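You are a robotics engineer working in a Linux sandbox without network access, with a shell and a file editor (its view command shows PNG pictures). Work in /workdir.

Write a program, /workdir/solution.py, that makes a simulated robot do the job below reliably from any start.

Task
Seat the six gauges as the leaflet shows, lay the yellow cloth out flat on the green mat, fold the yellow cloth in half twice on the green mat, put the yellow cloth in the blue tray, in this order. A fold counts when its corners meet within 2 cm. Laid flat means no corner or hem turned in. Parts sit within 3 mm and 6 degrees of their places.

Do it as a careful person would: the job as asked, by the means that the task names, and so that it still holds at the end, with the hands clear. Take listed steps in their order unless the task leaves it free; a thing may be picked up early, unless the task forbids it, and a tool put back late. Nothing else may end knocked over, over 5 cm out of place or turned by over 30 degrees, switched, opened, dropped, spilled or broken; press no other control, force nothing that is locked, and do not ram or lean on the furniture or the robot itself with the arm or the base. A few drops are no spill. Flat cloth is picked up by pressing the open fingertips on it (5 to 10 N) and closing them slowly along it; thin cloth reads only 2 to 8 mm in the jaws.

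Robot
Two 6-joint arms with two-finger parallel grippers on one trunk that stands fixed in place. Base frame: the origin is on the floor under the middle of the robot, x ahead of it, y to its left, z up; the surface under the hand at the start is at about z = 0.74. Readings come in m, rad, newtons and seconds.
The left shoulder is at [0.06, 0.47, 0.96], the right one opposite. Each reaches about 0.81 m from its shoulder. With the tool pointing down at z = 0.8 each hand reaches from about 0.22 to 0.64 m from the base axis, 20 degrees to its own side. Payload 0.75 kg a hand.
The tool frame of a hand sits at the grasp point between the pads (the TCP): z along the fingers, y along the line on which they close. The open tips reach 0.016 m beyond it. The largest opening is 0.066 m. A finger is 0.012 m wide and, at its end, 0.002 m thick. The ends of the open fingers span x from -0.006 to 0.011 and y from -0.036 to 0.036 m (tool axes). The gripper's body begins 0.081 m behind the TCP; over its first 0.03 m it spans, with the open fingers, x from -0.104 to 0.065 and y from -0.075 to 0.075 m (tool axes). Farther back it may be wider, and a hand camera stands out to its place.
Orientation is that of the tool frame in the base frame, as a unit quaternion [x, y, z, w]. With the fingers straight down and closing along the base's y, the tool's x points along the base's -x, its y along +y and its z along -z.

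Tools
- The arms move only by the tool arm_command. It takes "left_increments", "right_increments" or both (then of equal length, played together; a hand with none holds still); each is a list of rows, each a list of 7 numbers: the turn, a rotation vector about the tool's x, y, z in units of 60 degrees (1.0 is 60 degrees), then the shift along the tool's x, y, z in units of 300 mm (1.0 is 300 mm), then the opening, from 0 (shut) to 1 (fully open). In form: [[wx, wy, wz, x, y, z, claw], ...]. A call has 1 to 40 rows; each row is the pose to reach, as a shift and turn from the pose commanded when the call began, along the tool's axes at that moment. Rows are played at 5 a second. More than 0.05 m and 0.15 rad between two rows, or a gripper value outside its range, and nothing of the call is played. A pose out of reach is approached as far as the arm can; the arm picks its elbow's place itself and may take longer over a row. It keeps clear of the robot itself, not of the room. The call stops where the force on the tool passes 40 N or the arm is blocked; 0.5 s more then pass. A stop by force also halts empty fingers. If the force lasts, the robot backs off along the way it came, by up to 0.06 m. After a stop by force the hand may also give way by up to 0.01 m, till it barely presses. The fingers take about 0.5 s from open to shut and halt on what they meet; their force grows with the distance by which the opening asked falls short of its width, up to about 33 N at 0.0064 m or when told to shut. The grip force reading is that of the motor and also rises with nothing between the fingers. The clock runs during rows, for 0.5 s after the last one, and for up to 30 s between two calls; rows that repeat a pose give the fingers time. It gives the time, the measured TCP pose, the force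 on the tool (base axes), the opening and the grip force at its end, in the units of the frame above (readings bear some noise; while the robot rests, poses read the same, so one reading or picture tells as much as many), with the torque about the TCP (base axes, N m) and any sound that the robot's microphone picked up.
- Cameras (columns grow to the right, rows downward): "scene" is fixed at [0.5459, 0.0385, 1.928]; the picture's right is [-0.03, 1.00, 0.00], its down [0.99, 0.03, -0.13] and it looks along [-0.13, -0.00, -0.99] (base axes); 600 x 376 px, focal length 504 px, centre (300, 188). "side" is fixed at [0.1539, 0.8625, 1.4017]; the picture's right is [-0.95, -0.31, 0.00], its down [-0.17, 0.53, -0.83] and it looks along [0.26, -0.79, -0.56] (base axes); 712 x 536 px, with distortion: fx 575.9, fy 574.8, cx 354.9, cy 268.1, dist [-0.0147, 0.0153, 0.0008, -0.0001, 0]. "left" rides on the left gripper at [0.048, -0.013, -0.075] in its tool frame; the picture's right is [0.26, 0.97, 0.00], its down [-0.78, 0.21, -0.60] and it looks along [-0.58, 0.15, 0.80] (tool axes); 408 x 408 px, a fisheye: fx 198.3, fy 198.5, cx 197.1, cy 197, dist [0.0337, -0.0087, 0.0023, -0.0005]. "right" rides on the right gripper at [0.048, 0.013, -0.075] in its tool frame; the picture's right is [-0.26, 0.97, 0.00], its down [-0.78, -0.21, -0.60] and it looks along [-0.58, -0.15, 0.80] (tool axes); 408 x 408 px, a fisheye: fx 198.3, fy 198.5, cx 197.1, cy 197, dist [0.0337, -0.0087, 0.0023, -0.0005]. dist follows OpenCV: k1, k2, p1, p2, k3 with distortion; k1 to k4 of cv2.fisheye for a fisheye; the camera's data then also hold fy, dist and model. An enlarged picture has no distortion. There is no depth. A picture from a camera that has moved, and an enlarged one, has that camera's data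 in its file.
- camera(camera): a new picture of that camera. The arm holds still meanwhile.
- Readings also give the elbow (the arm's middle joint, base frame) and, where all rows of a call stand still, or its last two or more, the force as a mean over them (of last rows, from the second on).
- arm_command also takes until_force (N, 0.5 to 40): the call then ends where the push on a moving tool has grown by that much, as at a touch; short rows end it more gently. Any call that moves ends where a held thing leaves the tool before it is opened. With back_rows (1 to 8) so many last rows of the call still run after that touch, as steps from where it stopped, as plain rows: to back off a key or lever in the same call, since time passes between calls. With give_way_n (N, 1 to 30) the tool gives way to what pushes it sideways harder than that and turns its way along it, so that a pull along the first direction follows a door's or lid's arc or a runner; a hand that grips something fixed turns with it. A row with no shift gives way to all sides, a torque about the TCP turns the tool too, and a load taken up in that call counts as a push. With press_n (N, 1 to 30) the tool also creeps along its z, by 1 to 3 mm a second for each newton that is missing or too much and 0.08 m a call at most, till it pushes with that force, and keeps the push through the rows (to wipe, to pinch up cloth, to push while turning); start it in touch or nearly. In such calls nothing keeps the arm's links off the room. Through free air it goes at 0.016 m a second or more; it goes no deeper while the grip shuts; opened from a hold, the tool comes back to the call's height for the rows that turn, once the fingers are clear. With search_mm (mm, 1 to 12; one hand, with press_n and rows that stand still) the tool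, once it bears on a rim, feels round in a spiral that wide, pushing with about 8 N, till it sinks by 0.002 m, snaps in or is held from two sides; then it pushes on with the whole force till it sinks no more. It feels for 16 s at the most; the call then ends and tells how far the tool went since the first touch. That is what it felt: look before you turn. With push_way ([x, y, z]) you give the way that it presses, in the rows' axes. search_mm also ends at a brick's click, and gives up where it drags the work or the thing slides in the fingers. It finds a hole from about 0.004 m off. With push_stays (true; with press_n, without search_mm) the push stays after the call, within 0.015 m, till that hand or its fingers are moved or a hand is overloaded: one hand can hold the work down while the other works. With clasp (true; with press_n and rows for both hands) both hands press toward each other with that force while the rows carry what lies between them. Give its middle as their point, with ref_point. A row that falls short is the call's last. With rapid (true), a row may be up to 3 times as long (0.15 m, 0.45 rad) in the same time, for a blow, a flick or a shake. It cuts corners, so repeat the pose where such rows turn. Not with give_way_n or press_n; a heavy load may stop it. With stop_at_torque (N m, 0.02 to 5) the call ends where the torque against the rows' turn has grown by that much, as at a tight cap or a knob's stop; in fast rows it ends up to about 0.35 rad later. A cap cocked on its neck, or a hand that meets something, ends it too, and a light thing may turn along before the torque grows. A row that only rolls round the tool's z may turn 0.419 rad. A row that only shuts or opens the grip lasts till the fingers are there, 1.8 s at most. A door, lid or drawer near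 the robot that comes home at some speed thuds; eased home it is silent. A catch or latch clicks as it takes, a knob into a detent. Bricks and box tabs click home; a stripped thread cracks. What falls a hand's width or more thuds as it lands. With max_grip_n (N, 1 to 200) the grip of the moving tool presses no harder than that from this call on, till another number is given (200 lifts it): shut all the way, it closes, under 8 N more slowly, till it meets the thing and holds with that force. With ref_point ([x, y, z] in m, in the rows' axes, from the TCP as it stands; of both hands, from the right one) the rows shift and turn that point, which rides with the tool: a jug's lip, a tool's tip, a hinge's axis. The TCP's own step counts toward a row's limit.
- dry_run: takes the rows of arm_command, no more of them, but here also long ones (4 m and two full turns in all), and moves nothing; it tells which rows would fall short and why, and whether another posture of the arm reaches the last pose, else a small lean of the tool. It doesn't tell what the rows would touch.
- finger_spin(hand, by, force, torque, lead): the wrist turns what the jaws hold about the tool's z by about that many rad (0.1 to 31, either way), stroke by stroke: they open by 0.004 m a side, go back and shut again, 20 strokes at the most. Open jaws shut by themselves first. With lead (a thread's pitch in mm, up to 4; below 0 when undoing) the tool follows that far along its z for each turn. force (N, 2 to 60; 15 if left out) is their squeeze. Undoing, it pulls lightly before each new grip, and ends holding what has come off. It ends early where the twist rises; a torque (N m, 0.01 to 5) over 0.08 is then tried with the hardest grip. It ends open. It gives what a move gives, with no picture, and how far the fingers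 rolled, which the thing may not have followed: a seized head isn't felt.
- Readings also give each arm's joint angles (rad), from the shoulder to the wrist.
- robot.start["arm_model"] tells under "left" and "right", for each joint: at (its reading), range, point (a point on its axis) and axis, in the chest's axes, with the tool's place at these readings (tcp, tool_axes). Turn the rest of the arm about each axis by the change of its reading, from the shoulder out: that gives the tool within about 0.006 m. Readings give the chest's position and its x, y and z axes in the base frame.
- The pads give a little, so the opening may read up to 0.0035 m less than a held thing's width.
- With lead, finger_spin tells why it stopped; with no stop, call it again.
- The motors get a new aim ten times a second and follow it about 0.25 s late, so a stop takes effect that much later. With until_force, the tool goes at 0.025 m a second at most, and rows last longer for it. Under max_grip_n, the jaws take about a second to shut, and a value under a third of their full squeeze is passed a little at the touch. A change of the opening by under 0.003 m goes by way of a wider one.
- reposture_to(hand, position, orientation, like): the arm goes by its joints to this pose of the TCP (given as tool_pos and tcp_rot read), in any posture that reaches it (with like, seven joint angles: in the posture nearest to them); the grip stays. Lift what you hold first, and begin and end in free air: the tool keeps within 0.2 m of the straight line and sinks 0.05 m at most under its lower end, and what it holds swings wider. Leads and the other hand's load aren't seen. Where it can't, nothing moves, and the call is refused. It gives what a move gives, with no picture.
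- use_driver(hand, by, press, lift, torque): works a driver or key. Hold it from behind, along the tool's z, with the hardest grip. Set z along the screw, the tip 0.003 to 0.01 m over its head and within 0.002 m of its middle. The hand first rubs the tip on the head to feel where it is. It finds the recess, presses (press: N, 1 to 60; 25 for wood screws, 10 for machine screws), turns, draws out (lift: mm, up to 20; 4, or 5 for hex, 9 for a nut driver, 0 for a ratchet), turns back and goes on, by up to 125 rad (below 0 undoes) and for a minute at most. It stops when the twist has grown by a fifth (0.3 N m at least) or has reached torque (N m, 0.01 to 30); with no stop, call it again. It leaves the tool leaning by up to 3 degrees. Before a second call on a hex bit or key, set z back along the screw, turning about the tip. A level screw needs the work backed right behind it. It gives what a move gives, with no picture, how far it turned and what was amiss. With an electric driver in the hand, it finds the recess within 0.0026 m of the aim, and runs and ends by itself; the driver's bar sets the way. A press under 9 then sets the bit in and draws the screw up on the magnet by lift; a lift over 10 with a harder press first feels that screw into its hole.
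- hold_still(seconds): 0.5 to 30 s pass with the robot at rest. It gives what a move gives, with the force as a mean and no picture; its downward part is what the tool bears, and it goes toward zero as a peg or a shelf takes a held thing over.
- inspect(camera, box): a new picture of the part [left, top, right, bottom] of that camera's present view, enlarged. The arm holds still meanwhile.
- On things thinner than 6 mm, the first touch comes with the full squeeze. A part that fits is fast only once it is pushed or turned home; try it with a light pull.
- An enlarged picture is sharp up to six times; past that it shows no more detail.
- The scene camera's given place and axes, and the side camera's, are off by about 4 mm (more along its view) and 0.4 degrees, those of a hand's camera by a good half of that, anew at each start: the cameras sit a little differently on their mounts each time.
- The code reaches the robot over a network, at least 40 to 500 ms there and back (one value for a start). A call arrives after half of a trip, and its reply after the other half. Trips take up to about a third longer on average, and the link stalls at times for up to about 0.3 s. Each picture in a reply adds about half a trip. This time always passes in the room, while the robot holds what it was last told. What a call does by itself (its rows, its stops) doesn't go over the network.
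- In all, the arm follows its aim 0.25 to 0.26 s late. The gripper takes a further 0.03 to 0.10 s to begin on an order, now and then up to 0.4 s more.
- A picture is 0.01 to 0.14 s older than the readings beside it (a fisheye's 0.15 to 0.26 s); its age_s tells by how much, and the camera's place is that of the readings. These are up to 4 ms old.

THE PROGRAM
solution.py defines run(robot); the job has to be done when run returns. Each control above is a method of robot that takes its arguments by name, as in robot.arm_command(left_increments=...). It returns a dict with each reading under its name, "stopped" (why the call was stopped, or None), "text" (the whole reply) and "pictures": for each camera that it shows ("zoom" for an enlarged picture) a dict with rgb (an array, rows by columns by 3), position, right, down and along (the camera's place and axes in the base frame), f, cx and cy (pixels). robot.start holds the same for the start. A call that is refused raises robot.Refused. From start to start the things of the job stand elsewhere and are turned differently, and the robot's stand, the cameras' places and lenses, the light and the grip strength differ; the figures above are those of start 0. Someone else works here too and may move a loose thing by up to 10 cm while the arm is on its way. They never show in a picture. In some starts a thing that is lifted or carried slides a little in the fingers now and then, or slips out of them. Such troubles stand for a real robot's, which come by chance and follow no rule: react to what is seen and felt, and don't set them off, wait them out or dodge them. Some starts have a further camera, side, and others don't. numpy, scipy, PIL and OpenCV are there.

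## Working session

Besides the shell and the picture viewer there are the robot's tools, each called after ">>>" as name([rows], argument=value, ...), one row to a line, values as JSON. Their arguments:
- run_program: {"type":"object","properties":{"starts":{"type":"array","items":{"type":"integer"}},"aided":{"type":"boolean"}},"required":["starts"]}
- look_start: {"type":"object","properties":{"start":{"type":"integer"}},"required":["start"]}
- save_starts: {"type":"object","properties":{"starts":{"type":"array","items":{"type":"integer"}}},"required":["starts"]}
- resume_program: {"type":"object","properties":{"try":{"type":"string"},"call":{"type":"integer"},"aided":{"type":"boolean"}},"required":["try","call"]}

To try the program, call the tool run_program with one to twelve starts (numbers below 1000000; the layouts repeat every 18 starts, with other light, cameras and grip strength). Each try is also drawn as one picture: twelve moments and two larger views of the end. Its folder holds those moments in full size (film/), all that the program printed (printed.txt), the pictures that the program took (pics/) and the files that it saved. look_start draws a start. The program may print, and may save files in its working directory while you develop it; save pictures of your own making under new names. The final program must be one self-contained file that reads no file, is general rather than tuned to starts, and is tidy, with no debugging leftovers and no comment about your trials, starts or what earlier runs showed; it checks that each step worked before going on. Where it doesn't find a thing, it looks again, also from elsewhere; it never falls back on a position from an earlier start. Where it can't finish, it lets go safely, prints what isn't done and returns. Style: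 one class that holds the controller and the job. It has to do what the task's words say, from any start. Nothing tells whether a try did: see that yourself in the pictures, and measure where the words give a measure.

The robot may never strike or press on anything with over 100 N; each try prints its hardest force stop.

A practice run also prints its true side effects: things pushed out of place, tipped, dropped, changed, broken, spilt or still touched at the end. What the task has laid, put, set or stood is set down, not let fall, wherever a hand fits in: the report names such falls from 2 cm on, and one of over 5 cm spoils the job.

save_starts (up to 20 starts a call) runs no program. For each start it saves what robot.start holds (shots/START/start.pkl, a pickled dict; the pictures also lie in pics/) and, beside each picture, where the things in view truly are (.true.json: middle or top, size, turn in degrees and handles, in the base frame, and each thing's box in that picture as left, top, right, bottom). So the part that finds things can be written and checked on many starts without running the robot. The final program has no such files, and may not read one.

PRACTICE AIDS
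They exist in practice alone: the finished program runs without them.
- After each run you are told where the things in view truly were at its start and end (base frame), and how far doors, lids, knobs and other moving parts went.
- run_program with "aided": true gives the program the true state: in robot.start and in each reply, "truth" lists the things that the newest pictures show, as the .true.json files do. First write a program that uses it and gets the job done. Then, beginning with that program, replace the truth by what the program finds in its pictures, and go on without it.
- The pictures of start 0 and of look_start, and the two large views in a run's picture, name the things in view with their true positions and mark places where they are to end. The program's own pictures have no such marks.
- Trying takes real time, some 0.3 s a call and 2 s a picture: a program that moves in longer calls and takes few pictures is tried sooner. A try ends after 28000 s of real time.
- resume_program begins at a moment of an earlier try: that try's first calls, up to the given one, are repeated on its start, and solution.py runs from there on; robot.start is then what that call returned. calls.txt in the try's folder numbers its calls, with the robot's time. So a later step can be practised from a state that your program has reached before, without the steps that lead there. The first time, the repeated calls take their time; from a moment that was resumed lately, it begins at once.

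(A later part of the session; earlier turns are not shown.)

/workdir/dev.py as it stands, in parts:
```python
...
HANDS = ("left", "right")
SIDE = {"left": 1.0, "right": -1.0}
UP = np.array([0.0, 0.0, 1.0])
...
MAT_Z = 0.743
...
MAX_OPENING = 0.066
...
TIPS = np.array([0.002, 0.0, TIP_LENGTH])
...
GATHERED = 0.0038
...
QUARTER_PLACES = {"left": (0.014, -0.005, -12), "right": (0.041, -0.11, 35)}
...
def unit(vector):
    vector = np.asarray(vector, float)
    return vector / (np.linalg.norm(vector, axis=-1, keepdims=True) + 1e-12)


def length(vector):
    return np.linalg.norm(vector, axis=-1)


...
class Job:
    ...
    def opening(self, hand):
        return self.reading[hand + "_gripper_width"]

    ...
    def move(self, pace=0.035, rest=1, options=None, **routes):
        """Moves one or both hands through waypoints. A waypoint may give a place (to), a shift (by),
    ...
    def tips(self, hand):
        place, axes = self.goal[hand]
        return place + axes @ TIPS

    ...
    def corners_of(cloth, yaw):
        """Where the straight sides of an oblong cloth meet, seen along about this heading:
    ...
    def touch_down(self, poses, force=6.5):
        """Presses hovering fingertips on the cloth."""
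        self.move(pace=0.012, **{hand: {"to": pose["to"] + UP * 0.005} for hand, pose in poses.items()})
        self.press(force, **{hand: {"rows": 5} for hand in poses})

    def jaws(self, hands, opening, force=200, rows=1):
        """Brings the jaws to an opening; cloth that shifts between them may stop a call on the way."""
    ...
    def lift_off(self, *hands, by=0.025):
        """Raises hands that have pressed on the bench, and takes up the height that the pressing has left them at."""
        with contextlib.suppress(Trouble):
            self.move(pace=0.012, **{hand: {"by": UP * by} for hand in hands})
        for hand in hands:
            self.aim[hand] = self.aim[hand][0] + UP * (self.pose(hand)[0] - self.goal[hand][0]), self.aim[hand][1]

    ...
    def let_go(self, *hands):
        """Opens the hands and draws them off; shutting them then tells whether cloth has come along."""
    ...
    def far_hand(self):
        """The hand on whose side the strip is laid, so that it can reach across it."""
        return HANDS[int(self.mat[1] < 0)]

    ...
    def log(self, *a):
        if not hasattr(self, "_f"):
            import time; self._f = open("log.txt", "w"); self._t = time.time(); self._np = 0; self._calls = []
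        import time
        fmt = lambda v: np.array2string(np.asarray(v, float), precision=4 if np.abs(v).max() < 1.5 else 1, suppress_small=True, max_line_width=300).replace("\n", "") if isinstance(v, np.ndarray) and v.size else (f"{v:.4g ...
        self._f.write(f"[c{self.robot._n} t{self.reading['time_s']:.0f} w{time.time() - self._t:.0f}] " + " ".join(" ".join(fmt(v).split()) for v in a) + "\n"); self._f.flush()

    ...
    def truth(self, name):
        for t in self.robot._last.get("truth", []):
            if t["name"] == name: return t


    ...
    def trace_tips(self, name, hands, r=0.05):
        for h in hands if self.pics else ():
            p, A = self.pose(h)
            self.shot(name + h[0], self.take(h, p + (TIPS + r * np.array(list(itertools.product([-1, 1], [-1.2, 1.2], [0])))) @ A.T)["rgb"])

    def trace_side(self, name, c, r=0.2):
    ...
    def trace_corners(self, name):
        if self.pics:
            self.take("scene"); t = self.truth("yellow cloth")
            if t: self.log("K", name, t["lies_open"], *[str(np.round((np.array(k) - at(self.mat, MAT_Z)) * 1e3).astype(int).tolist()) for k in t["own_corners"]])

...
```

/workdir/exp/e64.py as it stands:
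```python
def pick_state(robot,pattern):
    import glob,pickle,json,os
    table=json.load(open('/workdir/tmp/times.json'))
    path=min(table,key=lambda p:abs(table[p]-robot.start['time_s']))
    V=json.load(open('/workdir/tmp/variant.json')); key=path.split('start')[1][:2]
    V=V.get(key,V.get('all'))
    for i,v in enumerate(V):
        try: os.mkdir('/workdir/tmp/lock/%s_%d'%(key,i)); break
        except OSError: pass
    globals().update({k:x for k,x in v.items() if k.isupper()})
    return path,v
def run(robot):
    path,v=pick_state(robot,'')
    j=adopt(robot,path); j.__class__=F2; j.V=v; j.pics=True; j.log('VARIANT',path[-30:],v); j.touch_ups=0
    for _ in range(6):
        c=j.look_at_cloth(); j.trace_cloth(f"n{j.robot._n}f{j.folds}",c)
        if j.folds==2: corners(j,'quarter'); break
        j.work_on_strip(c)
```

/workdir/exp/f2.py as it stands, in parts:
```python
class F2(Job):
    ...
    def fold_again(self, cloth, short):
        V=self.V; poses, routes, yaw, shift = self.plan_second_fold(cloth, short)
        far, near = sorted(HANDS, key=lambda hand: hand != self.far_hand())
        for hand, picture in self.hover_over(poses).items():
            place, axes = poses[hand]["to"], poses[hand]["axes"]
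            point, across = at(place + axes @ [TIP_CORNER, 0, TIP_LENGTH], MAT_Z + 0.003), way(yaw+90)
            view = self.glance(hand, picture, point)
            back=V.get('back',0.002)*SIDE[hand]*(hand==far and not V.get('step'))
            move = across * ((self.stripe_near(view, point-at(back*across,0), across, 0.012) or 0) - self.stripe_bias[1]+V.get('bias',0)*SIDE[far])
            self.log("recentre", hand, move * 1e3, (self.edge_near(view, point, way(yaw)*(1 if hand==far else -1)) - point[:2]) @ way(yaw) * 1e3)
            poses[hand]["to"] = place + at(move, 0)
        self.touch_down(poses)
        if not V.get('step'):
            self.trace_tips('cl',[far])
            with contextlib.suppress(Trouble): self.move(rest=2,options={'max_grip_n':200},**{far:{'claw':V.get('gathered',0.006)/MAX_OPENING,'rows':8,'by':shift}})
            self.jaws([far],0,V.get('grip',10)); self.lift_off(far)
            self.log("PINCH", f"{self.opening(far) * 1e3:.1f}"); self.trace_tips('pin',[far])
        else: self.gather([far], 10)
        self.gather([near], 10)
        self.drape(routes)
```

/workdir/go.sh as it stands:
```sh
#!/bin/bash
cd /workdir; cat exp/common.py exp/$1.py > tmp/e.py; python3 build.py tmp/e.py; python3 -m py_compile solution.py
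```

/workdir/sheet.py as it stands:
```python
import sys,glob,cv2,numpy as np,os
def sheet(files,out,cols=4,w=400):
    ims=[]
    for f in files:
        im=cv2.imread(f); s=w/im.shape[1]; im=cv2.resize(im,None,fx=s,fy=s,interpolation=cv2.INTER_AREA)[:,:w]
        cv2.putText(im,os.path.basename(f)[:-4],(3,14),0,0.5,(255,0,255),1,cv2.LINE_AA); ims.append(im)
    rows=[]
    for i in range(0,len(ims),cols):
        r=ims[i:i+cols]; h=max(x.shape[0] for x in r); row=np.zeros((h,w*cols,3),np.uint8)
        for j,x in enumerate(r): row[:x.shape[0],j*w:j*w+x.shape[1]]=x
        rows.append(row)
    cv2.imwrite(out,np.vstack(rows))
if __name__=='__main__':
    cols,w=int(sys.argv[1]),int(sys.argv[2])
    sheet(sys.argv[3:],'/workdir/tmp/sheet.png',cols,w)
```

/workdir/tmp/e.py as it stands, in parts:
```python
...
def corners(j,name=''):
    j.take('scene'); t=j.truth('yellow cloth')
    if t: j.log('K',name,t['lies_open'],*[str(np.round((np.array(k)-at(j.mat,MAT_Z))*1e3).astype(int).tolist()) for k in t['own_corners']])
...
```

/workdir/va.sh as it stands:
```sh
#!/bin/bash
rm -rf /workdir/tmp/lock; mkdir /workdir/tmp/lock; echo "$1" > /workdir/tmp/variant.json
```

>>> resume_program(try="134_start77", call=265, aided=true)

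```text
start 77: the program ran to its end; ended at 570 s after 30 calls; force stops 0; side effects: none; picture: runs/137_start77/film.png
truly, at the start (base frame, m): green plug gauge middle [0.396, 0.424, 0.778], turned -175.0 degrees; orange plug gauge middle [0.29, 0.345, 0.778], turned 66.0 degrees; blue plug gauge middle [0.466, 0.57, 0.778], turned 43.0 degrees; black plug gauge middle [0.312, 0.459, 0.778], turned 74.0 degrees; small ring gauge middle [0.324, 0.541, 0.748], turned 170.0 degrees; large ring gauge middle [0.391, 0.348, 0.75], turned -123.0 degrees; yellow cloth middle [0.32, -0.278, 0.762], its own corners [[0.28, -0.208, 0.763], [0.29, -0.348, 0.742], [0.268, -0.312, 0.785], [0.363, -0.171, 0.741]], 21% lying open; green mat top [0.461, 0.07, 0.743], turned 90.0 degrees; cloth tray top [0.586, -0.265, 0.744], turned -90.0 degrees; gauge stand middle [0.536, 0.405, 0.762], turned -90.0 degrees; blue tray middle [0.586, -0.265, 0.755], turned -90.0 degrees
truly, at the end (base frame, m): green plug gauge middle [0.569, 0.479, 0.792], turned -167.0 degrees; orange plug gauge middle [0.569, 0.431, 0.792], turned -171.0 degrees; blue plug gauge middle [0.568, 0.382, 0.792], turned 19.0 degrees; black plug gauge middle [0.568, 0.329, 0.792], turned -39.0 degrees; small ring gauge middle [0.513, 0.451, 0.778], turned 153.0 degrees; large ring gauge middle [0.513, 0.36, 0.78], turned -129.0 degrees; yellow cloth middle [0.405, -0.022, 0.75], its own corners [[0.466, 0.057, 0.745], [0.476, 0.05, 0.754], [0.498, 0.01, 0.745], [0.487, 0.021, 0.753]], 27% lying open; green mat top [0.461, 0.07, 0.743], turned 90.0 degrees; cloth tray top [0.586, -0.265, 0.744], turned -90.0 degrees
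```

>>> resume_program(try="134_start79", call=285, aided=true)

```text
start 79: the program ran to its end; ended at 537 s after 30 calls; force stops 0; side effects: none; picture: runs/138_start79/film.png
truly, at the start (base frame, m): green plug gauge middle [0.484, 0.467, 0.778], turned 177.0 degrees; orange plug gauge middle [0.368, 0.253, 0.778], turned -34.0 degrees; blue plug gauge middle [0.544, 0.392, 0.778], turned 83.0 degrees; black plug gauge middle [0.435, 0.273, 0.778], turned -10.0 degrees; small ring gauge middle [0.456, 0.35, 0.748], turned 23.0 degrees; large ring gauge middle [0.429, 0.206, 0.75], turned -86.0 degrees; yellow cloth middle [0.392, -0.421, 0.762], its own corners [[0.32, -0.421, 0.77], [0.367, -0.497, 0.742], [0.356, -0.473, 0.777], [0.414, -0.316, 0.741]], 20% lying open; green mat top [0.511, -0.08, 0.743], turned 90.0 degrees; cloth tray top [0.636, -0.415, 0.744], turned -90.0 degrees; gauge stand middle [0.586, 0.255, 0.762], turned -90.0 degrees; blue tray middle [0.636, -0.415, 0.755], turned -90.0 degrees
truly, at the end (base frame, m): green plug gauge middle [0.617, 0.33, 0.792], turned -156.0 degrees; orange plug gauge middle [0.618, 0.282, 0.792], turned 33.0 degrees; blue plug gauge middle [0.618, 0.232, 0.792], turned 130.0 degrees; black plug gauge middle [0.618, 0.18, 0.792], turned 62.0 degrees; small ring gauge middle [0.563, 0.302, 0.778], turned 19.0 degrees; large ring gauge middle [0.563, 0.21, 0.78], turned -48.0 degrees; yellow cloth middle [0.43, -0.071, 0.75], its own corners [[0.533, -0.088, 0.745], [0.511, -0.098, 0.744], [0.51, -0.108, 0.744], [0.528, -0.093, 0.744]], 26% lying open; green mat top [0.511, -0.08, 0.743], turned 90.0 degrees; cloth tray top [0.636, -0.415, 0.744], turned -90.0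 degrees
```

```bash
cd /workdir; for d in $(ls -d runs/* | tail -2); do echo "$d $(stat -c '%w' $d/log.txt | cut -c12-19) $(stat -c '%y' $d/log.txt | cut -c12-19)"; tail -2 $d/printed.txt | cut -c1-200; grep -v " mv \|dump\|STATE\|tray \[\|locate\| stripe " $d/log.txt | cut -c1-200; done; python3 sheet.py 5 320 $(for d in $(ls -d runs/* | tail -2); do ls $d/z_*_{cl?,pin?,n*f2}.jpg; done)
```

```text
runs/137_start77 11:59:32 12:00:50
[c0 t517 w0] VARIANT s/134_start77/state_n265f1.pkl {}
[c2 t517 w1] CLOTH n2f1 area 0.4811 rect [157.2 298.1] 0 mid [-0.0628 0.0089]
[c2 t517 w1] TRUE 0.49 0.769 gaps [ 2. 296. 295. 295. 294. 7.] z [ 3. 1. 4. 11.]
[c2 t517 w1] OFFSETS [-1. -1. -1. -1.] [-1. -1.] 2.6
[c3 t517 w2] K strip 0.49 [2, 157, 3] [3, 156, 1] [3, -139, 4] [5, -138, 11]
[c3 t517 w2] CLAMP 0 14
[c3 t517 w2] GAP 0.06921 16 44
[c6 t523 w6] recentre left [-0. 2.5] 13
[c6 t523 w6] recentre right [-0. 3.5] -8
[c12 t534 w22] PINCH 2.4
[c17 t547 w43] PINCH r2.2mm/11N
[c19 t547 w45] K pinched 0.44 [7, 149, 3] [9, 148, 1] [-4, -133, 6] [-6, -124, 11]
[c21 t553 w57] K hanging 0.15 [53, -41, 20] [76, -46, 15] [137, -99, 20] [147, -94, 45]
[c29 t568 w78] CLOTH n29f2 area 0.2604 rect [170.5 177. ] -20 mid [-0.0534 -0.0932]
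[c29 t568 w78] TRUE 0.27 0.767 gaps [15. 57. 42. 47. 31. 17.] z [ 2. 11. 2. 10.]
[c30 t568 w78] K quarter 0.27 [5, -14, 2] [15, -21, 11] [37, -61, 2] [26, -50, 10]
runs/138_start79 12:09:07 12:10:24
[c0 t494 w0] VARIANT s/134_start79/state_n285f1.pkl {}
[c2 t494 w1] CLOTH n2f1 area 0.4916 rect [153.4 303.6] 0 mid [-0.1075 0.0012]
[c2 t494 w1] TRUE 0.51 0.756 gaps [292. 298. 2. 9. 291. 297.] z [ 2. 9. 13. 3.]
[c2 t494 w1] OFFSETS [-2. -2. -2. -3.] [-1.6 -2.8] 9.021e-14
[c3 t494 w1] K strip 0.51 [-39, 153, 2] [-43, -139, 9] [-38, -145, 13] [-38, 152, 3]
[c3 t494 w1] CLAMP 0 14
[c3 t494 w1] GAP 0.07524 44 16
[c6 t499 w5] recentre left [0. 3.5] -19
[c6 t499 w5] recentre right [0. 4.5] 12
[c12 t510 w25] PINCH 2.5
[c17 t517 w43] PINCH l2.1mm/10N
[c19 t517 w44] K pinched 0.44 [-44, 145, 1] [-46, -135, 11] [-43, -140, 14] [-46, 141, 3]
[c21 t523 w55] K hanging 0.11 [82, 38, 9] [42, 21, 16] [14, 2, 17] [88, 29, 25]
[c29 t536 w76] CLOTH n29f2 area 0.2489 rect [153.6 164.8] 30 mid [-0.0756 0.0107]
[c29 t536 w76] TRUE 0.26 0.774 gaps [24. 30. 7. 10. 18. 23.] z [2. 1. 1. 1.]
[c30 t536 w77] K quarter 0.26 [24, -6, 2] [2, -16, 1] [1, -26, 1] [19, -11, 1]
```

View /workdir/tmp/sheet.png

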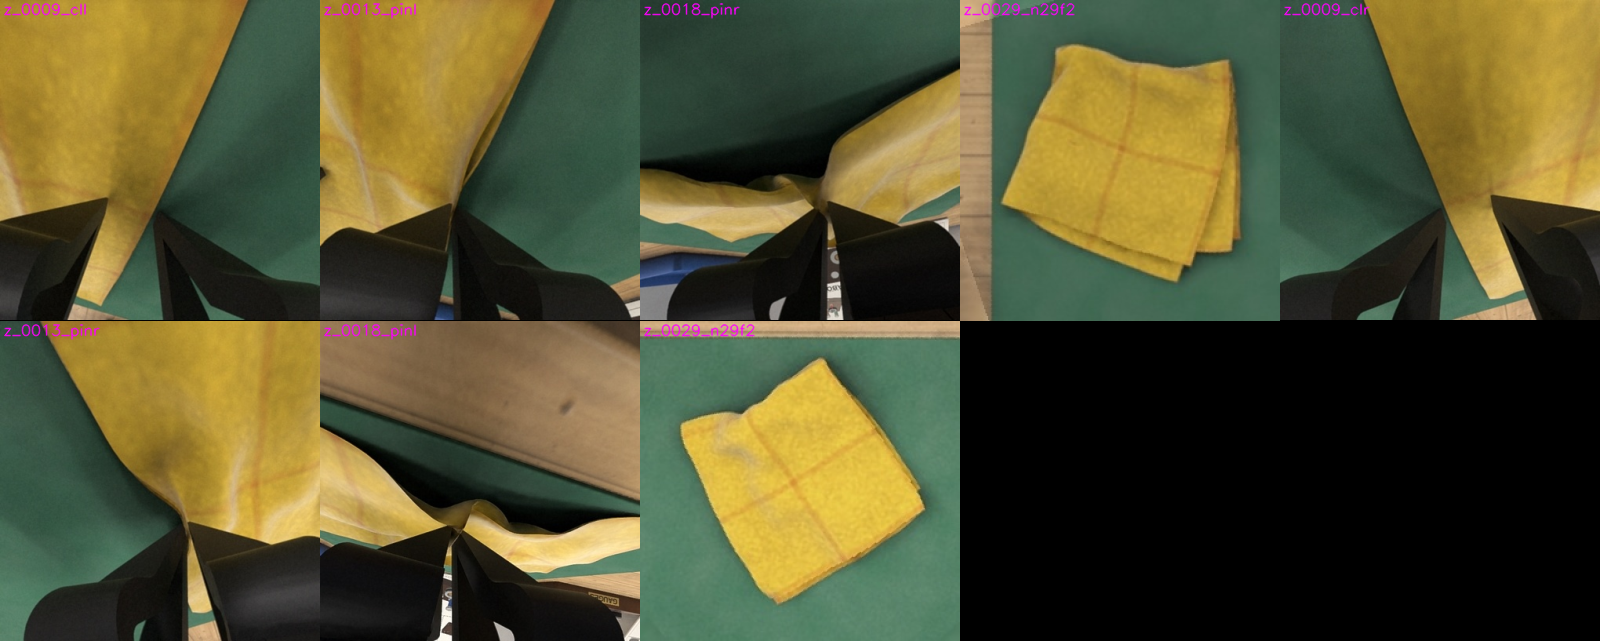

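```bash
cd /workdir; python3 - <<'EOF'
s=open('exp/f2.py').read()
a=s.index("        self.touch_down(poses)\n")
s=s[:a]+'''        poses[near]['claw']=V.get('nopen',0.05)/MAX_OPENING
        self.move(rest=0,**{near:{'claw':poses[near]['claw']}})
        self.touch_down(poses)
        def clamp():
            if V.get('step'): self.jaws([far],GATHERED,rows=6)
            else:
                with contextlib.suppress(Trouble): self.move(rest=2,options={'max_grip_n':200},**{far:{'claw':V.get('gathered',0.006)/MAX_OPENING,'rows':8,'by':shift}})
        if V.get('order','near')=='near': self.jaws([near],GATHERED,rows=6); clamp()
        else: clamp(); self.jaws([near],GATHERED,rows=6)
        self.jaws(HANDS,0,V.get('grip',10)); self.lift_off(*HANDS)
        self.log("PINCH", *[f"{self.opening(h) * 1e3:.1f}" for h in HANDS]); self.trace_tips('pin',HANDS)
        self.move(pace=0.02, rest=4, **{hand: route[:4] for hand, route in routes.items()})
        self.trace_corners("hanging"); self.log('span',[round(1e3*length(np.subtract(*[p+A@TIPS for p,A in map(f,HANDS)])),1) for f in (self.pose,self.goal.get)],[self.opening(h) for h in HANDS])
        self.trace_side('hang',(self.tips('left')+self.tips('right'))/2-0.06*UP,0.12); self.trace_tips('hng',[far],0.09)
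        self.move(pace=0.02, **{hand: route[4:] for hand, route in routes.items()})
        self.let_go(*HANDS)
'''
open('exp/f2.py','w').write(s)
s=open('exp/e64.py').read()
s=s.replace("if j.folds==2: corners(j,'quarter'); break","if j.folds==2: report(j,c,k0); break\n        k0=np.array(j.truth('yellow cloth')['own_corners'])")
s+='''
def report(j,c,k0):
    k=np.array(j.truth('yellow cloth')['own_corners']); far=j.far_hand()
    q=j.corners_of(c,QUARTER_PLACES[far][2]); ahead=unit(q[2:].sum(0)-q[:2].sum(0)); hem=np.array([-ahead[1],ahead[0]])*SIDE[far]; tip=q[3 if far=='left' else 2]
    top=(k0[:,1]-k0[:,1].mean())*SIDE[far]<0
    seq=[*sorted(np.flatnonzero(~top),key=lambda a:-k0[a,2]),*sorted(np.flatnonzero(top),key=lambda a:k0[a,2])]
    j.log('RESULT bottom..top (along,hem,z)',*[np.r_[(k[a,:2]-tip)@np.array([ahead,hem]).T*1e3,(k[a,2]-MAT_Z)*1e3].round().astype(int).tolist() for a in seq],'gap',round(length(k[:,None]-k).max()*1e3))
'''
open('exp/e64.py','w').write(s)
EOF
cat exp/f2.py exp/e64.py > exp/e65.py; ./go.sh e65
cat > rs.sh <<'EOF'
#!/bin/bash
# results of the last N fold-2 runs
cd /workdir; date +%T; for d in $(ls -d runs/* | tail -$1); do echo "$d $(grep -i error $d/printed.txt | cut -c1-200)"; grep -E "VARIANT|PINCH|span|RESULT|TROUBLE" $d/log.txt | sed -E 's/^\[[^]]*\] //; s/.*pkl//; s/bottom..top .along,hem,z.//; s/np.float64//g' | tr '\n' ' '; echo; done
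python3 sheet.py ${2:-5} ${3:-300} $(for d in $(ls -d runs/* | tail -$1); do ls $d/z_*_{${4:-pin?,hang,hng?,n*f2}}.jpg 2>/dev/null; done) 2>/dev/null || true
EOF
sed -i 's|ls $d/z_\*_{${4:-pin?,hang,hng?,n\*f2}}.jpg 2>/dev/null|ls $d/z_*.jpg \| grep -E "_(${4:-pin.\|hang\|hng.\|n.*f2}).jpg"|' rs.sh; chmod +x rs.sh; tail -1 rs.sh
./va.sh '{"all":[{"slack":-0.01,"w":0.026,"order":"near","nopen":0.04},{"slack":-0.01,"w":0.026,"order":"far","nopen":0.04}]}'
```

```text
python3 sheet.py ${2:-5} ${3:-300} $(for d in $(ls -d runs/* | tail -$1); do ls $d/z_*.jpg | grep -E "_(${4:-pin.|hang|hng.|n.*f2}).jpg"; done) 2>/dev/null || true
```

>>> resume_program(try="134_start77", call=265, aided=true)

```text
start 77: the program ran to its end; ended at 564 s after 28 calls; force stops 0; side effects: none; picture: runs/139_start77/film.png
truly, at the start (base frame, m): green plug gauge middle [0.396, 0.424, 0.778], turned -175.0 degrees; orange plug gauge middle [0.29, 0.345, 0.778], turned 66.0 degrees; blue plug gauge middle [0.466, 0.57, 0.778], turned 43.0 degrees; black plug gauge middle [0.312, 0.459, 0.778], turned 74.0 degrees; small ring gauge middle [0.324, 0.541, 0.748], turned 170.0 degrees; large ring gauge middle [0.391, 0.348, 0.75], turned -123.0 degrees; yellow cloth middle [0.32, -0.278, 0.762], its own corners [[0.28, -0.208, 0.763], [0.29, -0.348, 0.742], [0.268, -0.312, 0.785], [0.363, -0.171, 0.741]], 21% lying open; green mat top [0.461, 0.07, 0.743], turned 90.0 degrees; cloth tray top [0.586, -0.265, 0.744], turned -90.0 degrees; gauge stand middle [0.536, 0.405, 0.762], turned -90.0 degrees; blue tray middle [0.586, -0.265, 0.755], turned -90.0 degrees
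truly, at the end (base frame, m): green plug gauge middle [0.569, 0.479, 0.792], turned -167.0 degrees; orange plug gauge middle [0.569, 0.431, 0.792], turned -171.0 degrees; blue plug gauge middle [0.568, 0.382, 0.792], turned 19.0 degrees; black plug gauge middle [0.568, 0.329, 0.792], turned -39.0 degrees; small ring gauge middle [0.513, 0.451, 0.778], turned 153.0 degrees; large ring gauge middle [0.513, 0.36, 0.78], turned -129.0 degrees; yellow cloth middle [0.407, -0.022, 0.75], its own corners [[0.459, 0.044, 0.753], [0.463, 0.047, 0.756], [0.496, 0.029, 0.744], [0.492, 0.033, 0.754]], 26% lying open; green mat top [0.461, 0.07, 0.743], turned 90.0 degrees; cloth tray top [0.586, -0.265, 0.744], turned -90.0 degrees
```

>>> resume_program(try="134_start77", call=265, aided=true)

```text
start 77: the program ran to its end; ended at 565 s after 28 calls; force stops 0; side effects: none; picture: runs/140_start77/film.png
truly, at the start (base frame, m): green plug gauge middle [0.396, 0.424, 0.778], turned -175.0 degrees; orange plug gauge middle [0.29, 0.345, 0.778], turned 66.0 degrees; blue plug gauge middle [0.466, 0.57, 0.778], turned 43.0 degrees; black plug gauge middle [0.312, 0.459, 0.778], turned 74.0 degrees; small ring gauge middle [0.324, 0.541, 0.748], turned 170.0 degrees; large ring gauge middle [0.391, 0.348, 0.75], turned -123.0 degrees; yellow cloth middle [0.32, -0.278, 0.762], its own corners [[0.28, -0.208, 0.763], [0.29, -0.348, 0.742], [0.268, -0.312, 0.785], [0.363, -0.171, 0.741]], 21% lying open; green mat top [0.461, 0.07, 0.743], turned 90.0 degrees; cloth tray top [0.586, -0.265, 0.744], turned -90.0 degrees; gauge stand middle [0.536, 0.405, 0.762], turned -90.0 degrees; blue tray middle [0.586, -0.265, 0.755], turned -90.0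 degrees
truly, at the end (base frame, m): green plug gauge middle [0.569, 0.479, 0.792], turned -167.0 degrees; orange plug gauge middle [0.569, 0.431, 0.792], turned -171.0 degrees; blue plug gauge middle [0.568, 0.382, 0.792], turned 19.0 degrees; black plug gauge middle [0.568, 0.329, 0.792], turned -39.0 degrees; small ring gauge middle [0.513, 0.451, 0.778], turned 153.0 degrees; large ring gauge middle [0.513, 0.36, 0.78], turned -129.0 degrees; yellow cloth middle [0.408, -0.027, 0.748], its own corners [[0.469, 0.04, 0.745], [0.481, 0.035, 0.749], [0.503, 0.014, 0.744], [0.495, 0.022, 0.753]], 28% lying open; green mat top [0.461, 0.07, 0.743], turned 90.0 degrees; cloth tray top [0.586, -0.265, 0.744], turned -90.0 degrees
```

>>> resume_program(try="134_start79", call=285, aided=true)

```text
start 79: the program ran to its end; ended at 540 s after 28 calls; force stops 0; side effects: none; picture: runs/141_start79/film.png
truly, at the start (base frame, m): green plug gauge middle [0.484, 0.467, 0.778], turned 177.0 degrees; orange plug gauge middle [0.368, 0.253, 0.778], turned -34.0 degrees; blue plug gauge middle [0.544, 0.392, 0.778], turned 83.0 degrees; black plug gauge middle [0.435, 0.273, 0.778], turned -10.0 degrees; small ring gauge middle [0.456, 0.35, 0.748], turned 23.0 degrees; large ring gauge middle [0.429, 0.206, 0.75], turned -86.0 degrees; yellow cloth middle [0.392, -0.421, 0.762], its own corners [[0.32, -0.421, 0.77], [0.367, -0.497, 0.742], [0.356, -0.473, 0.777], [0.414, -0.316, 0.741]], 20% lying open; green mat top [0.511, -0.08, 0.743], turned 90.0 degrees; cloth tray top [0.636, -0.415, 0.744], turned -90.0 degrees; gauge stand middle [0.586, 0.255, 0.762], turned -90.0 degrees; blue tray middle [0.636, -0.415, 0.755], turned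 -90.0 degrees
truly, at the end (base frame, m): green plug gauge middle [0.617, 0.33, 0.792], turned -156.0 degrees; orange plug gauge middle [0.618, 0.282, 0.792], turned 33.0 degrees; blue plug gauge middle [0.618, 0.232, 0.792], turned 130.0 degrees; black plug gauge middle [0.618, 0.18, 0.792], turned 62.0 degrees; small ring gauge middle [0.563, 0.302, 0.778], turned 19.0 degrees; large ring gauge middle [0.563, 0.21, 0.78], turned -48.0 degrees; yellow cloth middle [0.428, -0.044, 0.754], its own corners [[0.411, 0.006, 0.744], [0.446, -0.02, 0.747], [0.52, -0.112, 0.744], [0.531, -0.104, 0.744]], 31% lying open; green mat top [0.511, -0.08, 0.743], turned 90.0 degrees; cloth tray top [0.636, -0.415, 0.744], turned -90.0 degrees
```

```bash
cd /workdir; ./rs.sh 3
```

```text
12:17:56
runs/139_start77 
 {'slack': -0.01, 'w': 0.026, 'order': 'near', 'nopen': 0.04} PINCH 2.4 2.2 span [(99.7), (101.4)] [0.0024, 0.0022] RESULT  [-43, -4, 10] [-39, -1, 13] [-5, -15, 1] [-9, -11, 11] gap 41 
runs/140_start77 
 {'slack': -0.01, 'w': 0.026, 'order': 'far', 'nopen': 0.04} PINCH 2.2 2.2 span [(104.3), (101.4)] [0.0022, 0.0022] RESULT  [-44, -3, 2] [-31, -5, 6] [-6, -22, 1] [-15, -15, 10] gap 43 
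runs/141_start79 
 {'slack': -0.01, 'w': 0.026, 'order': 'near', 'nopen': 0.04} PINCH 2.1 2.1 span [(105.8), (111.5)] [0.0021, 0.0021] RESULT  [-7, -7, 1] [7, -124, 4] [1, -167, 1] [7, -4, 1] gap 163 
```

View /workdir/tmp/sheet.png

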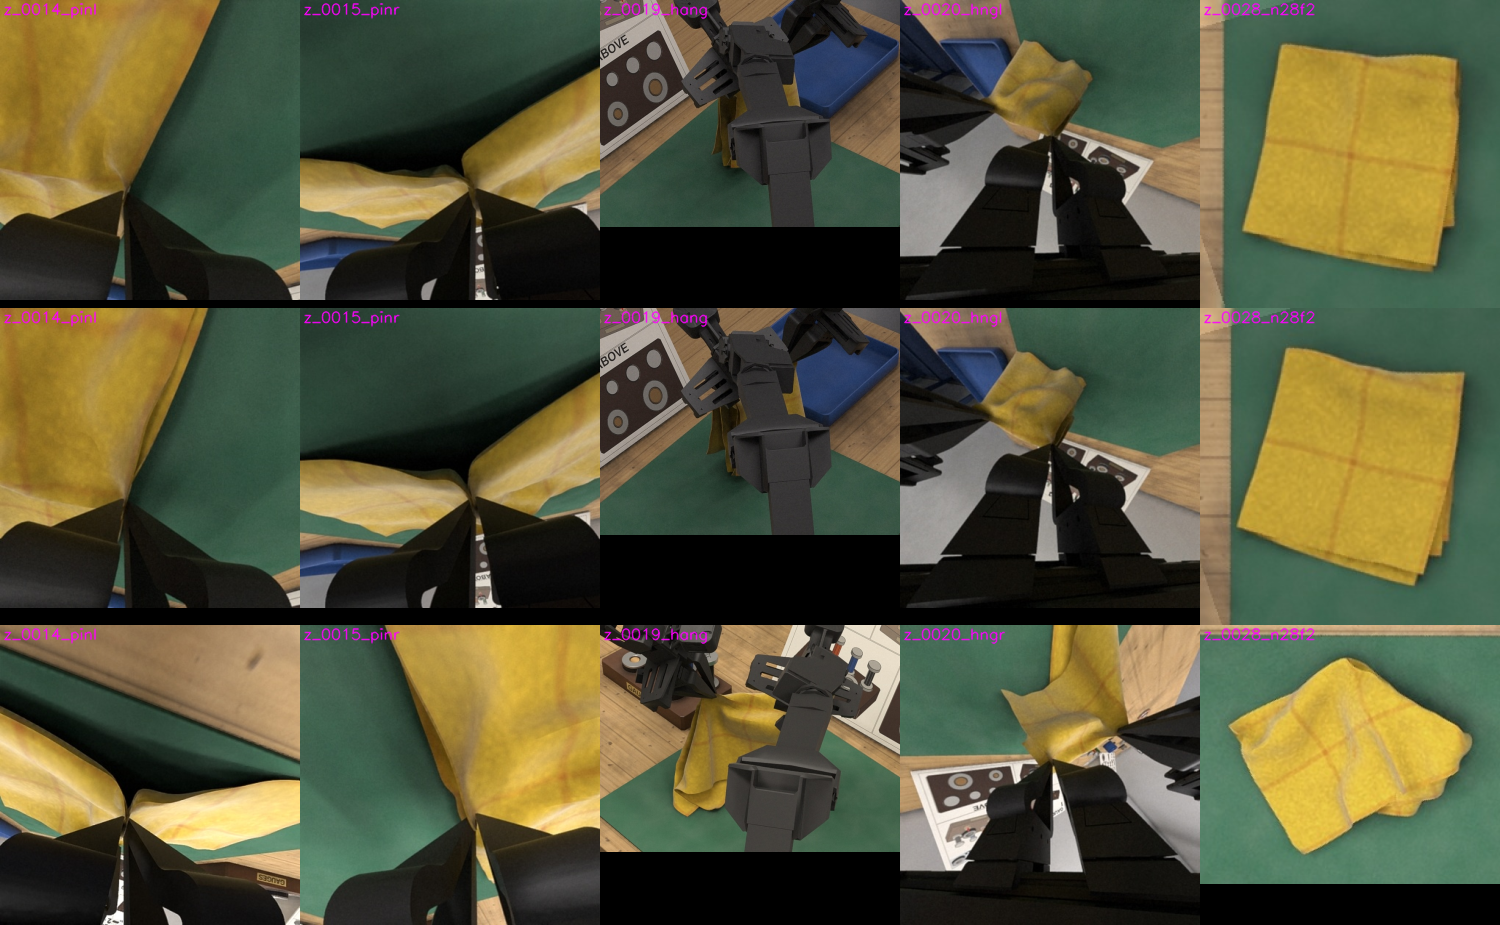

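```bash
cd /workdir; ./va.sh '{"all":[{"slack":-0.008,"w":0.03,"order":"far","nopen":0.045,"roll":12,"back":-0.011},{"slack":-0.008,"w":0.03,"order":"near","nopen":0.045,"roll":12,"back":-0.011}]}'; sed -i "s/self.trace_side('hang'.*//" exp/f2.py; cat exp/f2.py exp/e64.py > exp/e65.py; ./go.sh e65
```

```text
(no output)
```

>>> resume_program(try="134_start77", call=265, aided=true)

```text
start 77: the program ran to its end; ended at 563 s after 26 calls; force stops 0; side effects: none; picture: runs/142_start77/film.png
truly, at the start (base frame, m): green plug gauge middle [0.396, 0.424, 0.778], turned -175.0 degrees; orange plug gauge middle [0.29, 0.345, 0.778], turned 66.0 degrees; blue plug gauge middle [0.466, 0.57, 0.778], turned 43.0 degrees; black plug gauge middle [0.312, 0.459, 0.778], turned 74.0 degrees; small ring gauge middle [0.324, 0.541, 0.748], turned 170.0 degrees; large ring gauge middle [0.391, 0.348, 0.75], turned -123.0 degrees; yellow cloth middle [0.32, -0.278, 0.762], its own corners [[0.28, -0.208, 0.763], [0.29, -0.348, 0.742], [0.268, -0.312, 0.785], [0.363, -0.171, 0.741]], 21% lying open; green mat top [0.461, 0.07, 0.743], turned 90.0 degrees; cloth tray top [0.586, -0.265, 0.744], turned -90.0 degrees; gauge stand middle [0.536, 0.405, 0.762], turned -90.0 degrees; blue tray middle [0.586, -0.265, 0.755], turned -90.0 degrees
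truly, at the end (base frame, m): green plug gauge middle [0.569, 0.479, 0.792], turned -167.0 degrees; orange plug gauge middle [0.569, 0.431, 0.792], turned -171.0 degrees; blue plug gauge middle [0.568, 0.382, 0.792], turned 19.0 degrees; black plug gauge middle [0.568, 0.329, 0.792], turned -39.0 degrees; small ring gauge middle [0.513, 0.451, 0.778], turned 153.0 degrees; large ring gauge middle [0.513, 0.36, 0.78], turned -129.0 degrees; yellow cloth middle [0.409, -0.051, 0.754], its own corners [[0.471, 0.025, 0.762], [0.438, -0.054, 0.744], [0.447, -0.055, 0.748], [0.458, 0.052, 0.754]], 29% lying open; green mat top [0.461, 0.07, 0.743], turned 90.0 degrees; cloth tray top [0.586, -0.265, 0.744], turned -90.0 degrees
```

>>> resume_program(try="134_start77", call=265, aided=true)

```text
start 77: the program ran to its end; ended at 567 s after 25 calls; force stops 0; side effects: none; picture: runs/143_start77/film.png
truly, at the start (base frame, m): green plug gauge middle [0.396, 0.424, 0.778], turned -175.0 degrees; orange plug gauge middle [0.29, 0.345, 0.778], turned 66.0 degrees; blue plug gauge middle [0.466, 0.57, 0.778], turned 43.0 degrees; black plug gauge middle [0.312, 0.459, 0.778], turned 74.0 degrees; small ring gauge middle [0.324, 0.541, 0.748], turned 170.0 degrees; large ring gauge middle [0.391, 0.348, 0.75], turned -123.0 degrees; yellow cloth middle [0.32, -0.278, 0.762], its own corners [[0.28, -0.208, 0.763], [0.29, -0.348, 0.742], [0.268, -0.312, 0.785], [0.363, -0.171, 0.741]], 21% lying open; green mat top [0.461, 0.07, 0.743], turned 90.0 degrees; cloth tray top [0.586, -0.265, 0.744], turned -90.0 degrees; gauge stand middle [0.536, 0.405, 0.762], turned -90.0 degrees; blue tray middle [0.586, -0.265, 0.755], turned -90.0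 degrees
truly, at the end (base frame, m): green plug gauge middle [0.569, 0.479, 0.792], turned -167.0 degrees; orange plug gauge middle [0.569, 0.431, 0.792], turned -171.0 degrees; blue plug gauge middle [0.568, 0.382, 0.792], turned 19.0 degrees; black plug gauge middle [0.568, 0.329, 0.792], turned -39.0 degrees; small ring gauge middle [0.513, 0.451, 0.778], turned 153.0 degrees; large ring gauge middle [0.513, 0.36, 0.78], turned -129.0 degrees; yellow cloth middle [0.414, -0.037, 0.755], its own corners [[0.459, 0.068, 0.745], [0.426, -0.048, 0.744], [0.433, -0.052, 0.744], [0.472, 0.055, 0.762]], 29% lying open; green mat top [0.461, 0.07, 0.743], turned 90.0 degrees; cloth tray top [0.586, -0.265, 0.744], turned -90.0 degrees
```

>>> resume_program(try="134_start79", call=285, aided=true)

```text
start 79: the program ran to its end; ended at 537 s after 25 calls; force stops 0; side effects: none; picture: runs/144_start79/film.png
truly, at the start (base frame, m): green plug gauge middle [0.484, 0.467, 0.778], turned 177.0 degrees; orange plug gauge middle [0.368, 0.253, 0.778], turned -34.0 degrees; blue plug gauge middle [0.544, 0.392, 0.778], turned 83.0 degrees; black plug gauge middle [0.435, 0.273, 0.778], turned -10.0 degrees; small ring gauge middle [0.456, 0.35, 0.748], turned 23.0 degrees; large ring gauge middle [0.429, 0.206, 0.75], turned -86.0 degrees; yellow cloth middle [0.392, -0.421, 0.762], its own corners [[0.32, -0.421, 0.77], [0.367, -0.497, 0.742], [0.356, -0.473, 0.777], [0.414, -0.316, 0.741]], 20% lying open; green mat top [0.511, -0.08, 0.743], turned 90.0 degrees; cloth tray top [0.636, -0.415, 0.744], turned -90.0 degrees; gauge stand middle [0.586, 0.255, 0.762], turned -90.0 degrees; blue tray middle [0.636, -0.415, 0.755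], turned -90.0 degrees
truly, at the end (base frame, m): green plug gauge middle [0.617, 0.33, 0.792], turned -156.0 degrees; orange plug gauge middle [0.618, 0.282, 0.792], turned 33.0 degrees; blue plug gauge middle [0.618, 0.232, 0.792], turned 130.0 degrees; black plug gauge middle [0.618, 0.18, 0.792], turned 62.0 degrees; small ring gauge middle [0.563, 0.302, 0.778], turned 19.0 degrees; large ring gauge middle [0.563, 0.21, 0.78], turned -48.0 degrees; yellow cloth middle [0.427, -0.044, 0.754], its own corners [[0.423, 0.011, 0.744], [0.45, -0.029, 0.744], [0.517, -0.076, 0.744], [0.513, -0.113, 0.744]], 28% lying open; green mat top [0.511, -0.08, 0.743], turned 90.0 degrees; cloth tray top [0.636, -0.415, 0.744], turned -90.0 degrees
```

>>> resume_program(try="134_start79", call=285, aided=true)

```text
start 79: the program ran to its end; ended at 539 s after 25 calls; force stops 0; side effects: none; picture: runs/145_start79/film.png
truly, at the start (base frame, m): green plug gauge middle [0.484, 0.467, 0.778], turned 177.0 degrees; orange plug gauge middle [0.368, 0.253, 0.778], turned -34.0 degrees; blue plug gauge middle [0.544, 0.392, 0.778], turned 83.0 degrees; black plug gauge middle [0.435, 0.273, 0.778], turned -10.0 degrees; small ring gauge middle [0.456, 0.35, 0.748], turned 23.0 degrees; large ring gauge middle [0.429, 0.206, 0.75], turned -86.0 degrees; yellow cloth middle [0.392, -0.421, 0.762], its own corners [[0.32, -0.421, 0.77], [0.367, -0.497, 0.742], [0.356, -0.473, 0.777], [0.414, -0.316, 0.741]], 20% lying open; green mat top [0.511, -0.08, 0.743], turned 90.0 degrees; cloth tray top [0.636, -0.415, 0.744], turned -90.0 degrees; gauge stand middle [0.586, 0.255, 0.762], turned -90.0 degrees; blue tray middle [0.636, -0.415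, 0.755], turned -90.0 degrees
truly, at the end (base frame, m): green plug gauge middle [0.617, 0.33, 0.792], turned -156.0 degrees; orange plug gauge middle [0.618, 0.282, 0.792], turned 33.0 degrees; blue plug gauge middle [0.618, 0.232, 0.792], turned 130.0 degrees; black plug gauge middle [0.618, 0.18, 0.792], turned 62.0 degrees; small ring gauge middle [0.563, 0.302, 0.778], turned 19.0 degrees; large ring gauge middle [0.563, 0.21, 0.78], turned -48.0 degrees; yellow cloth middle [0.428, -0.04, 0.755], its own corners [[0.426, 0.02, 0.744], [0.444, -0.034, 0.744], [0.508, -0.052, 0.744], [0.513, -0.134, 0.744]], 31% lying open; green mat top [0.511, -0.08, 0.743], turned 90.0 degrees; cloth tray top [0.636, -0.415, 0.744], turned -90.0 degrees
```

```bash
cd /workdir; ./rs.sh 4 6 260
```

```text
12:25:51
runs/142_start77 
 {'slack': -0.008, 'w': 0.03, 'order': 'far', 'nopen': 0.045, 'roll': 12, 'back': -0.011} PINCH 1.9 2.4 span [(97.6), (96.9)] [0.0019, 0.0024] RESULT  [25, -26, 19] [8, -110, 1] [17, -109, 5] [7, -2, 11] gap 108 
runs/143_start77 
 {'slack': -0.008, 'w': 0.03, 'order': 'near', 'nopen': 0.045, 'roll': 12, 'back': -0.011} PINCH 2.4 10.1 span [(93.4), (96.9)] [0.0024, 0.0098] RESULT  [-8, -2, 2] [-13, -123, 1] [-5, -125, 1] [7, -12, 19] gap 123 
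runs/144_start79 
 {'slack': -0.008, 'w': 0.03, 'order': 'far', 'nopen': 0.045, 'roll': 12, 'back': -0.011} PINCH 2.5 1.9 span [(104.2), (107.2)] [0.0023, 0.0019] RESULT  [15, -31, 1] [3, -112, 1] [14, -160, 1] [-15, -9, 1] gap 153 
runs/145_start79 
 {'slack': -0.008, 'w': 0.03, 'order': 'near', 'nopen': 0.045, 'roll': 12, 'back': -0.011} PINCH 2.1 1.9 span [(107.1), (107.2)] [0.0021, 0.0019] RESULT  [45, -66, 1] [10, -123, 1] [34, -175, 1] [-8, -3, 1] gap 177 
```

View /workdir/tmp/sheet.png

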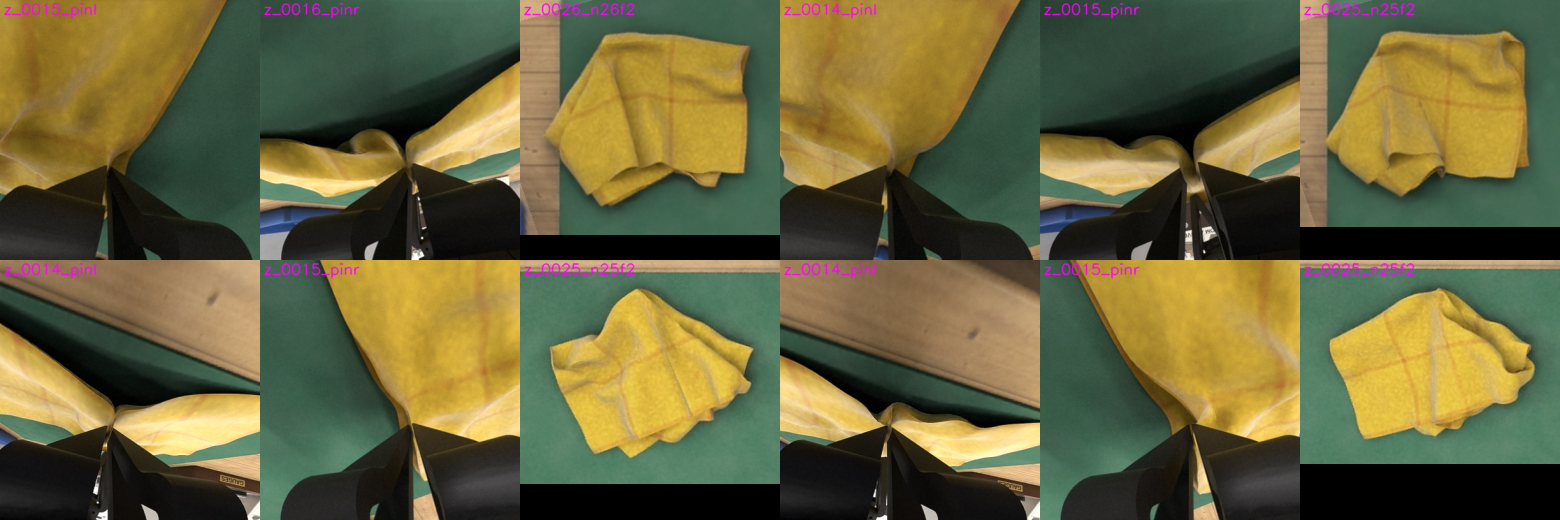

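```bash
cd /workdir; sed -i 's/self.touch_down(poses)$/self.touch_down(poses,V.get("press",6.5))/' exp/f2.py; cat exp/f2.py exp/e64.py > exp/e65.py; ./go.sh e65; ./va.sh '{"all":[{"step":0.007,"slack":0.007,"order":"far","hd":0.004,"fp":14,"bias":-0.002},{"slack":-0.008,"w":0.038,"order":"far","nopen":0.045,"roll":4.5,"back":-0.011,"press":9}]}'
```

```text
(no output)
```

>>> resume_program(try="134_start77", call=265, aided=true)

```text
start 77: the program ran to its end; ended at 588 s after 36 calls; force stops 0; side effects: none; picture: runs/146_start77/film.png
truly, at the start (base frame, m): green plug gauge middle [0.396, 0.424, 0.778], turned -175.0 degrees; orange plug gauge middle [0.29, 0.345, 0.778], turned 66.0 degrees; blue plug gauge middle [0.466, 0.57, 0.778], turned 43.0 degrees; black plug gauge middle [0.312, 0.459, 0.778], turned 74.0 degrees; small ring gauge middle [0.324, 0.541, 0.748], turned 170.0 degrees; large ring gauge middle [0.391, 0.348, 0.75], turned -123.0 degrees; yellow cloth middle [0.32, -0.278, 0.762], its own corners [[0.28, -0.208, 0.763], [0.29, -0.348, 0.742], [0.268, -0.312, 0.785], [0.363, -0.171, 0.741]], 21% lying open; green mat top [0.461, 0.07, 0.743], turned 90.0 degrees; cloth tray top [0.586, -0.265, 0.744], turned -90.0 degrees; gauge stand middle [0.536, 0.405, 0.762], turned -90.0 degrees; blue tray middle [0.586, -0.265, 0.755], turned -90.0 degrees
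truly, at the end (base frame, m): green plug gauge middle [0.569, 0.479, 0.792], turned -167.0 degrees; orange plug gauge middle [0.569, 0.431, 0.792], turned -171.0 degrees; blue plug gauge middle [0.568, 0.382, 0.792], turned 19.0 degrees; black plug gauge middle [0.568, 0.329, 0.792], turned -39.0 degrees; small ring gauge middle [0.513, 0.451, 0.778], turned 153.0 degrees; large ring gauge middle [0.513, 0.36, 0.78], turned -129.0 degrees; yellow cloth middle [0.404, -0.032, 0.749], its own corners [[0.489, 0.021, 0.744], [0.483, 0.025, 0.751], [0.485, 0.023, 0.755], [0.479, 0.015, 0.756]], 26% lying open; green mat top [0.461, 0.07, 0.743], turned 90.0 degrees; cloth tray top [0.586, -0.265, 0.744], turned -90.0 degrees
```

>>> resume_program(try="134_start77", call=265, aided=true)

```text
start 77: the program ran to its end; ended at 572 s after 25 calls; force stops 0; side effects: none; picture: runs/147_start77/film.png
truly, at the start (base frame, m): green plug gauge middle [0.396, 0.424, 0.778], turned -175.0 degrees; orange plug gauge middle [0.29, 0.345, 0.778], turned 66.0 degrees; blue plug gauge middle [0.466, 0.57, 0.778], turned 43.0 degrees; black plug gauge middle [0.312, 0.459, 0.778], turned 74.0 degrees; small ring gauge middle [0.324, 0.541, 0.748], turned 170.0 degrees; large ring gauge middle [0.391, 0.348, 0.75], turned -123.0 degrees; yellow cloth middle [0.32, -0.278, 0.762], its own corners [[0.28, -0.208, 0.763], [0.29, -0.348, 0.742], [0.268, -0.312, 0.785], [0.363, -0.171, 0.741]], 21% lying open; green mat top [0.461, 0.07, 0.743], turned 90.0 degrees; cloth tray top [0.586, -0.265, 0.744], turned -90.0 degrees; gauge stand middle [0.536, 0.405, 0.762], turned -90.0 degrees; blue tray middle [0.586, -0.265, 0.755], turned -90.0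 degrees
truly, at the end (base frame, m): green plug gauge middle [0.569, 0.479, 0.792], turned -167.0 degrees; orange plug gauge middle [0.569, 0.431, 0.792], turned -171.0 degrees; blue plug gauge middle [0.568, 0.382, 0.792], turned 19.0 degrees; black plug gauge middle [0.568, 0.329, 0.792], turned -39.0 degrees; small ring gauge middle [0.513, 0.451, 0.778], turned 153.0 degrees; large ring gauge middle [0.513, 0.36, 0.78], turned -129.0 degrees; yellow cloth middle [0.392, -0.014, 0.75], its own corners [[0.444, 0.058, 0.744], [0.444, 0.059, 0.75], [0.483, 0.036, 0.745], [0.465, 0.055, 0.754]], 27% lying open; green mat top [0.461, 0.07, 0.743], turned 90.0 degrees; cloth tray top [0.586, -0.265, 0.744], turned -90.0 degrees
```

>>> resume_program(try="134_start79", call=285, aided=true)

```text
start 79: the program ran to its end; ended at 571 s after 46 calls; force stops 0; side effects: none; picture: runs/148_start79/film.png
truly, at the start (base frame, m): green plug gauge middle [0.484, 0.467, 0.778], turned 177.0 degrees; orange plug gauge middle [0.368, 0.253, 0.778], turned -34.0 degrees; blue plug gauge middle [0.544, 0.392, 0.778], turned 83.0 degrees; black plug gauge middle [0.435, 0.273, 0.778], turned -10.0 degrees; small ring gauge middle [0.456, 0.35, 0.748], turned 23.0 degrees; large ring gauge middle [0.429, 0.206, 0.75], turned -86.0 degrees; yellow cloth middle [0.392, -0.421, 0.762], its own corners [[0.32, -0.421, 0.77], [0.367, -0.497, 0.742], [0.356, -0.473, 0.777], [0.414, -0.316, 0.741]], 20% lying open; green mat top [0.511, -0.08, 0.743], turned 90.0 degrees; cloth tray top [0.636, -0.415, 0.744], turned -90.0 degrees; gauge stand middle [0.586, 0.255, 0.762], turned -90.0 degrees; blue tray middle [0.636, -0.415, 0.755], turned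 -90.0 degrees
truly, at the end (base frame, m): green plug gauge middle [0.617, 0.33, 0.792], turned -156.0 degrees; orange plug gauge middle [0.618, 0.282, 0.792], turned 33.0 degrees; blue plug gauge middle [0.618, 0.232, 0.792], turned 130.0 degrees; black plug gauge middle [0.618, 0.18, 0.792], turned 62.0 degrees; small ring gauge middle [0.563, 0.302, 0.778], turned 19.0 degrees; large ring gauge middle [0.563, 0.21, 0.78], turned -48.0 degrees; yellow cloth middle [0.42, -0.056, 0.754], its own corners [[0.523, -0.072, 0.747], [0.518, -0.067, 0.744], [0.487, -0.049, 0.744], [0.512, -0.05, 0.746]], 26% lying open; green mat top [0.511, -0.08, 0.743], turned 90.0 degrees; cloth tray top [0.636, -0.415, 0.744], turned -90.0 degrees
```

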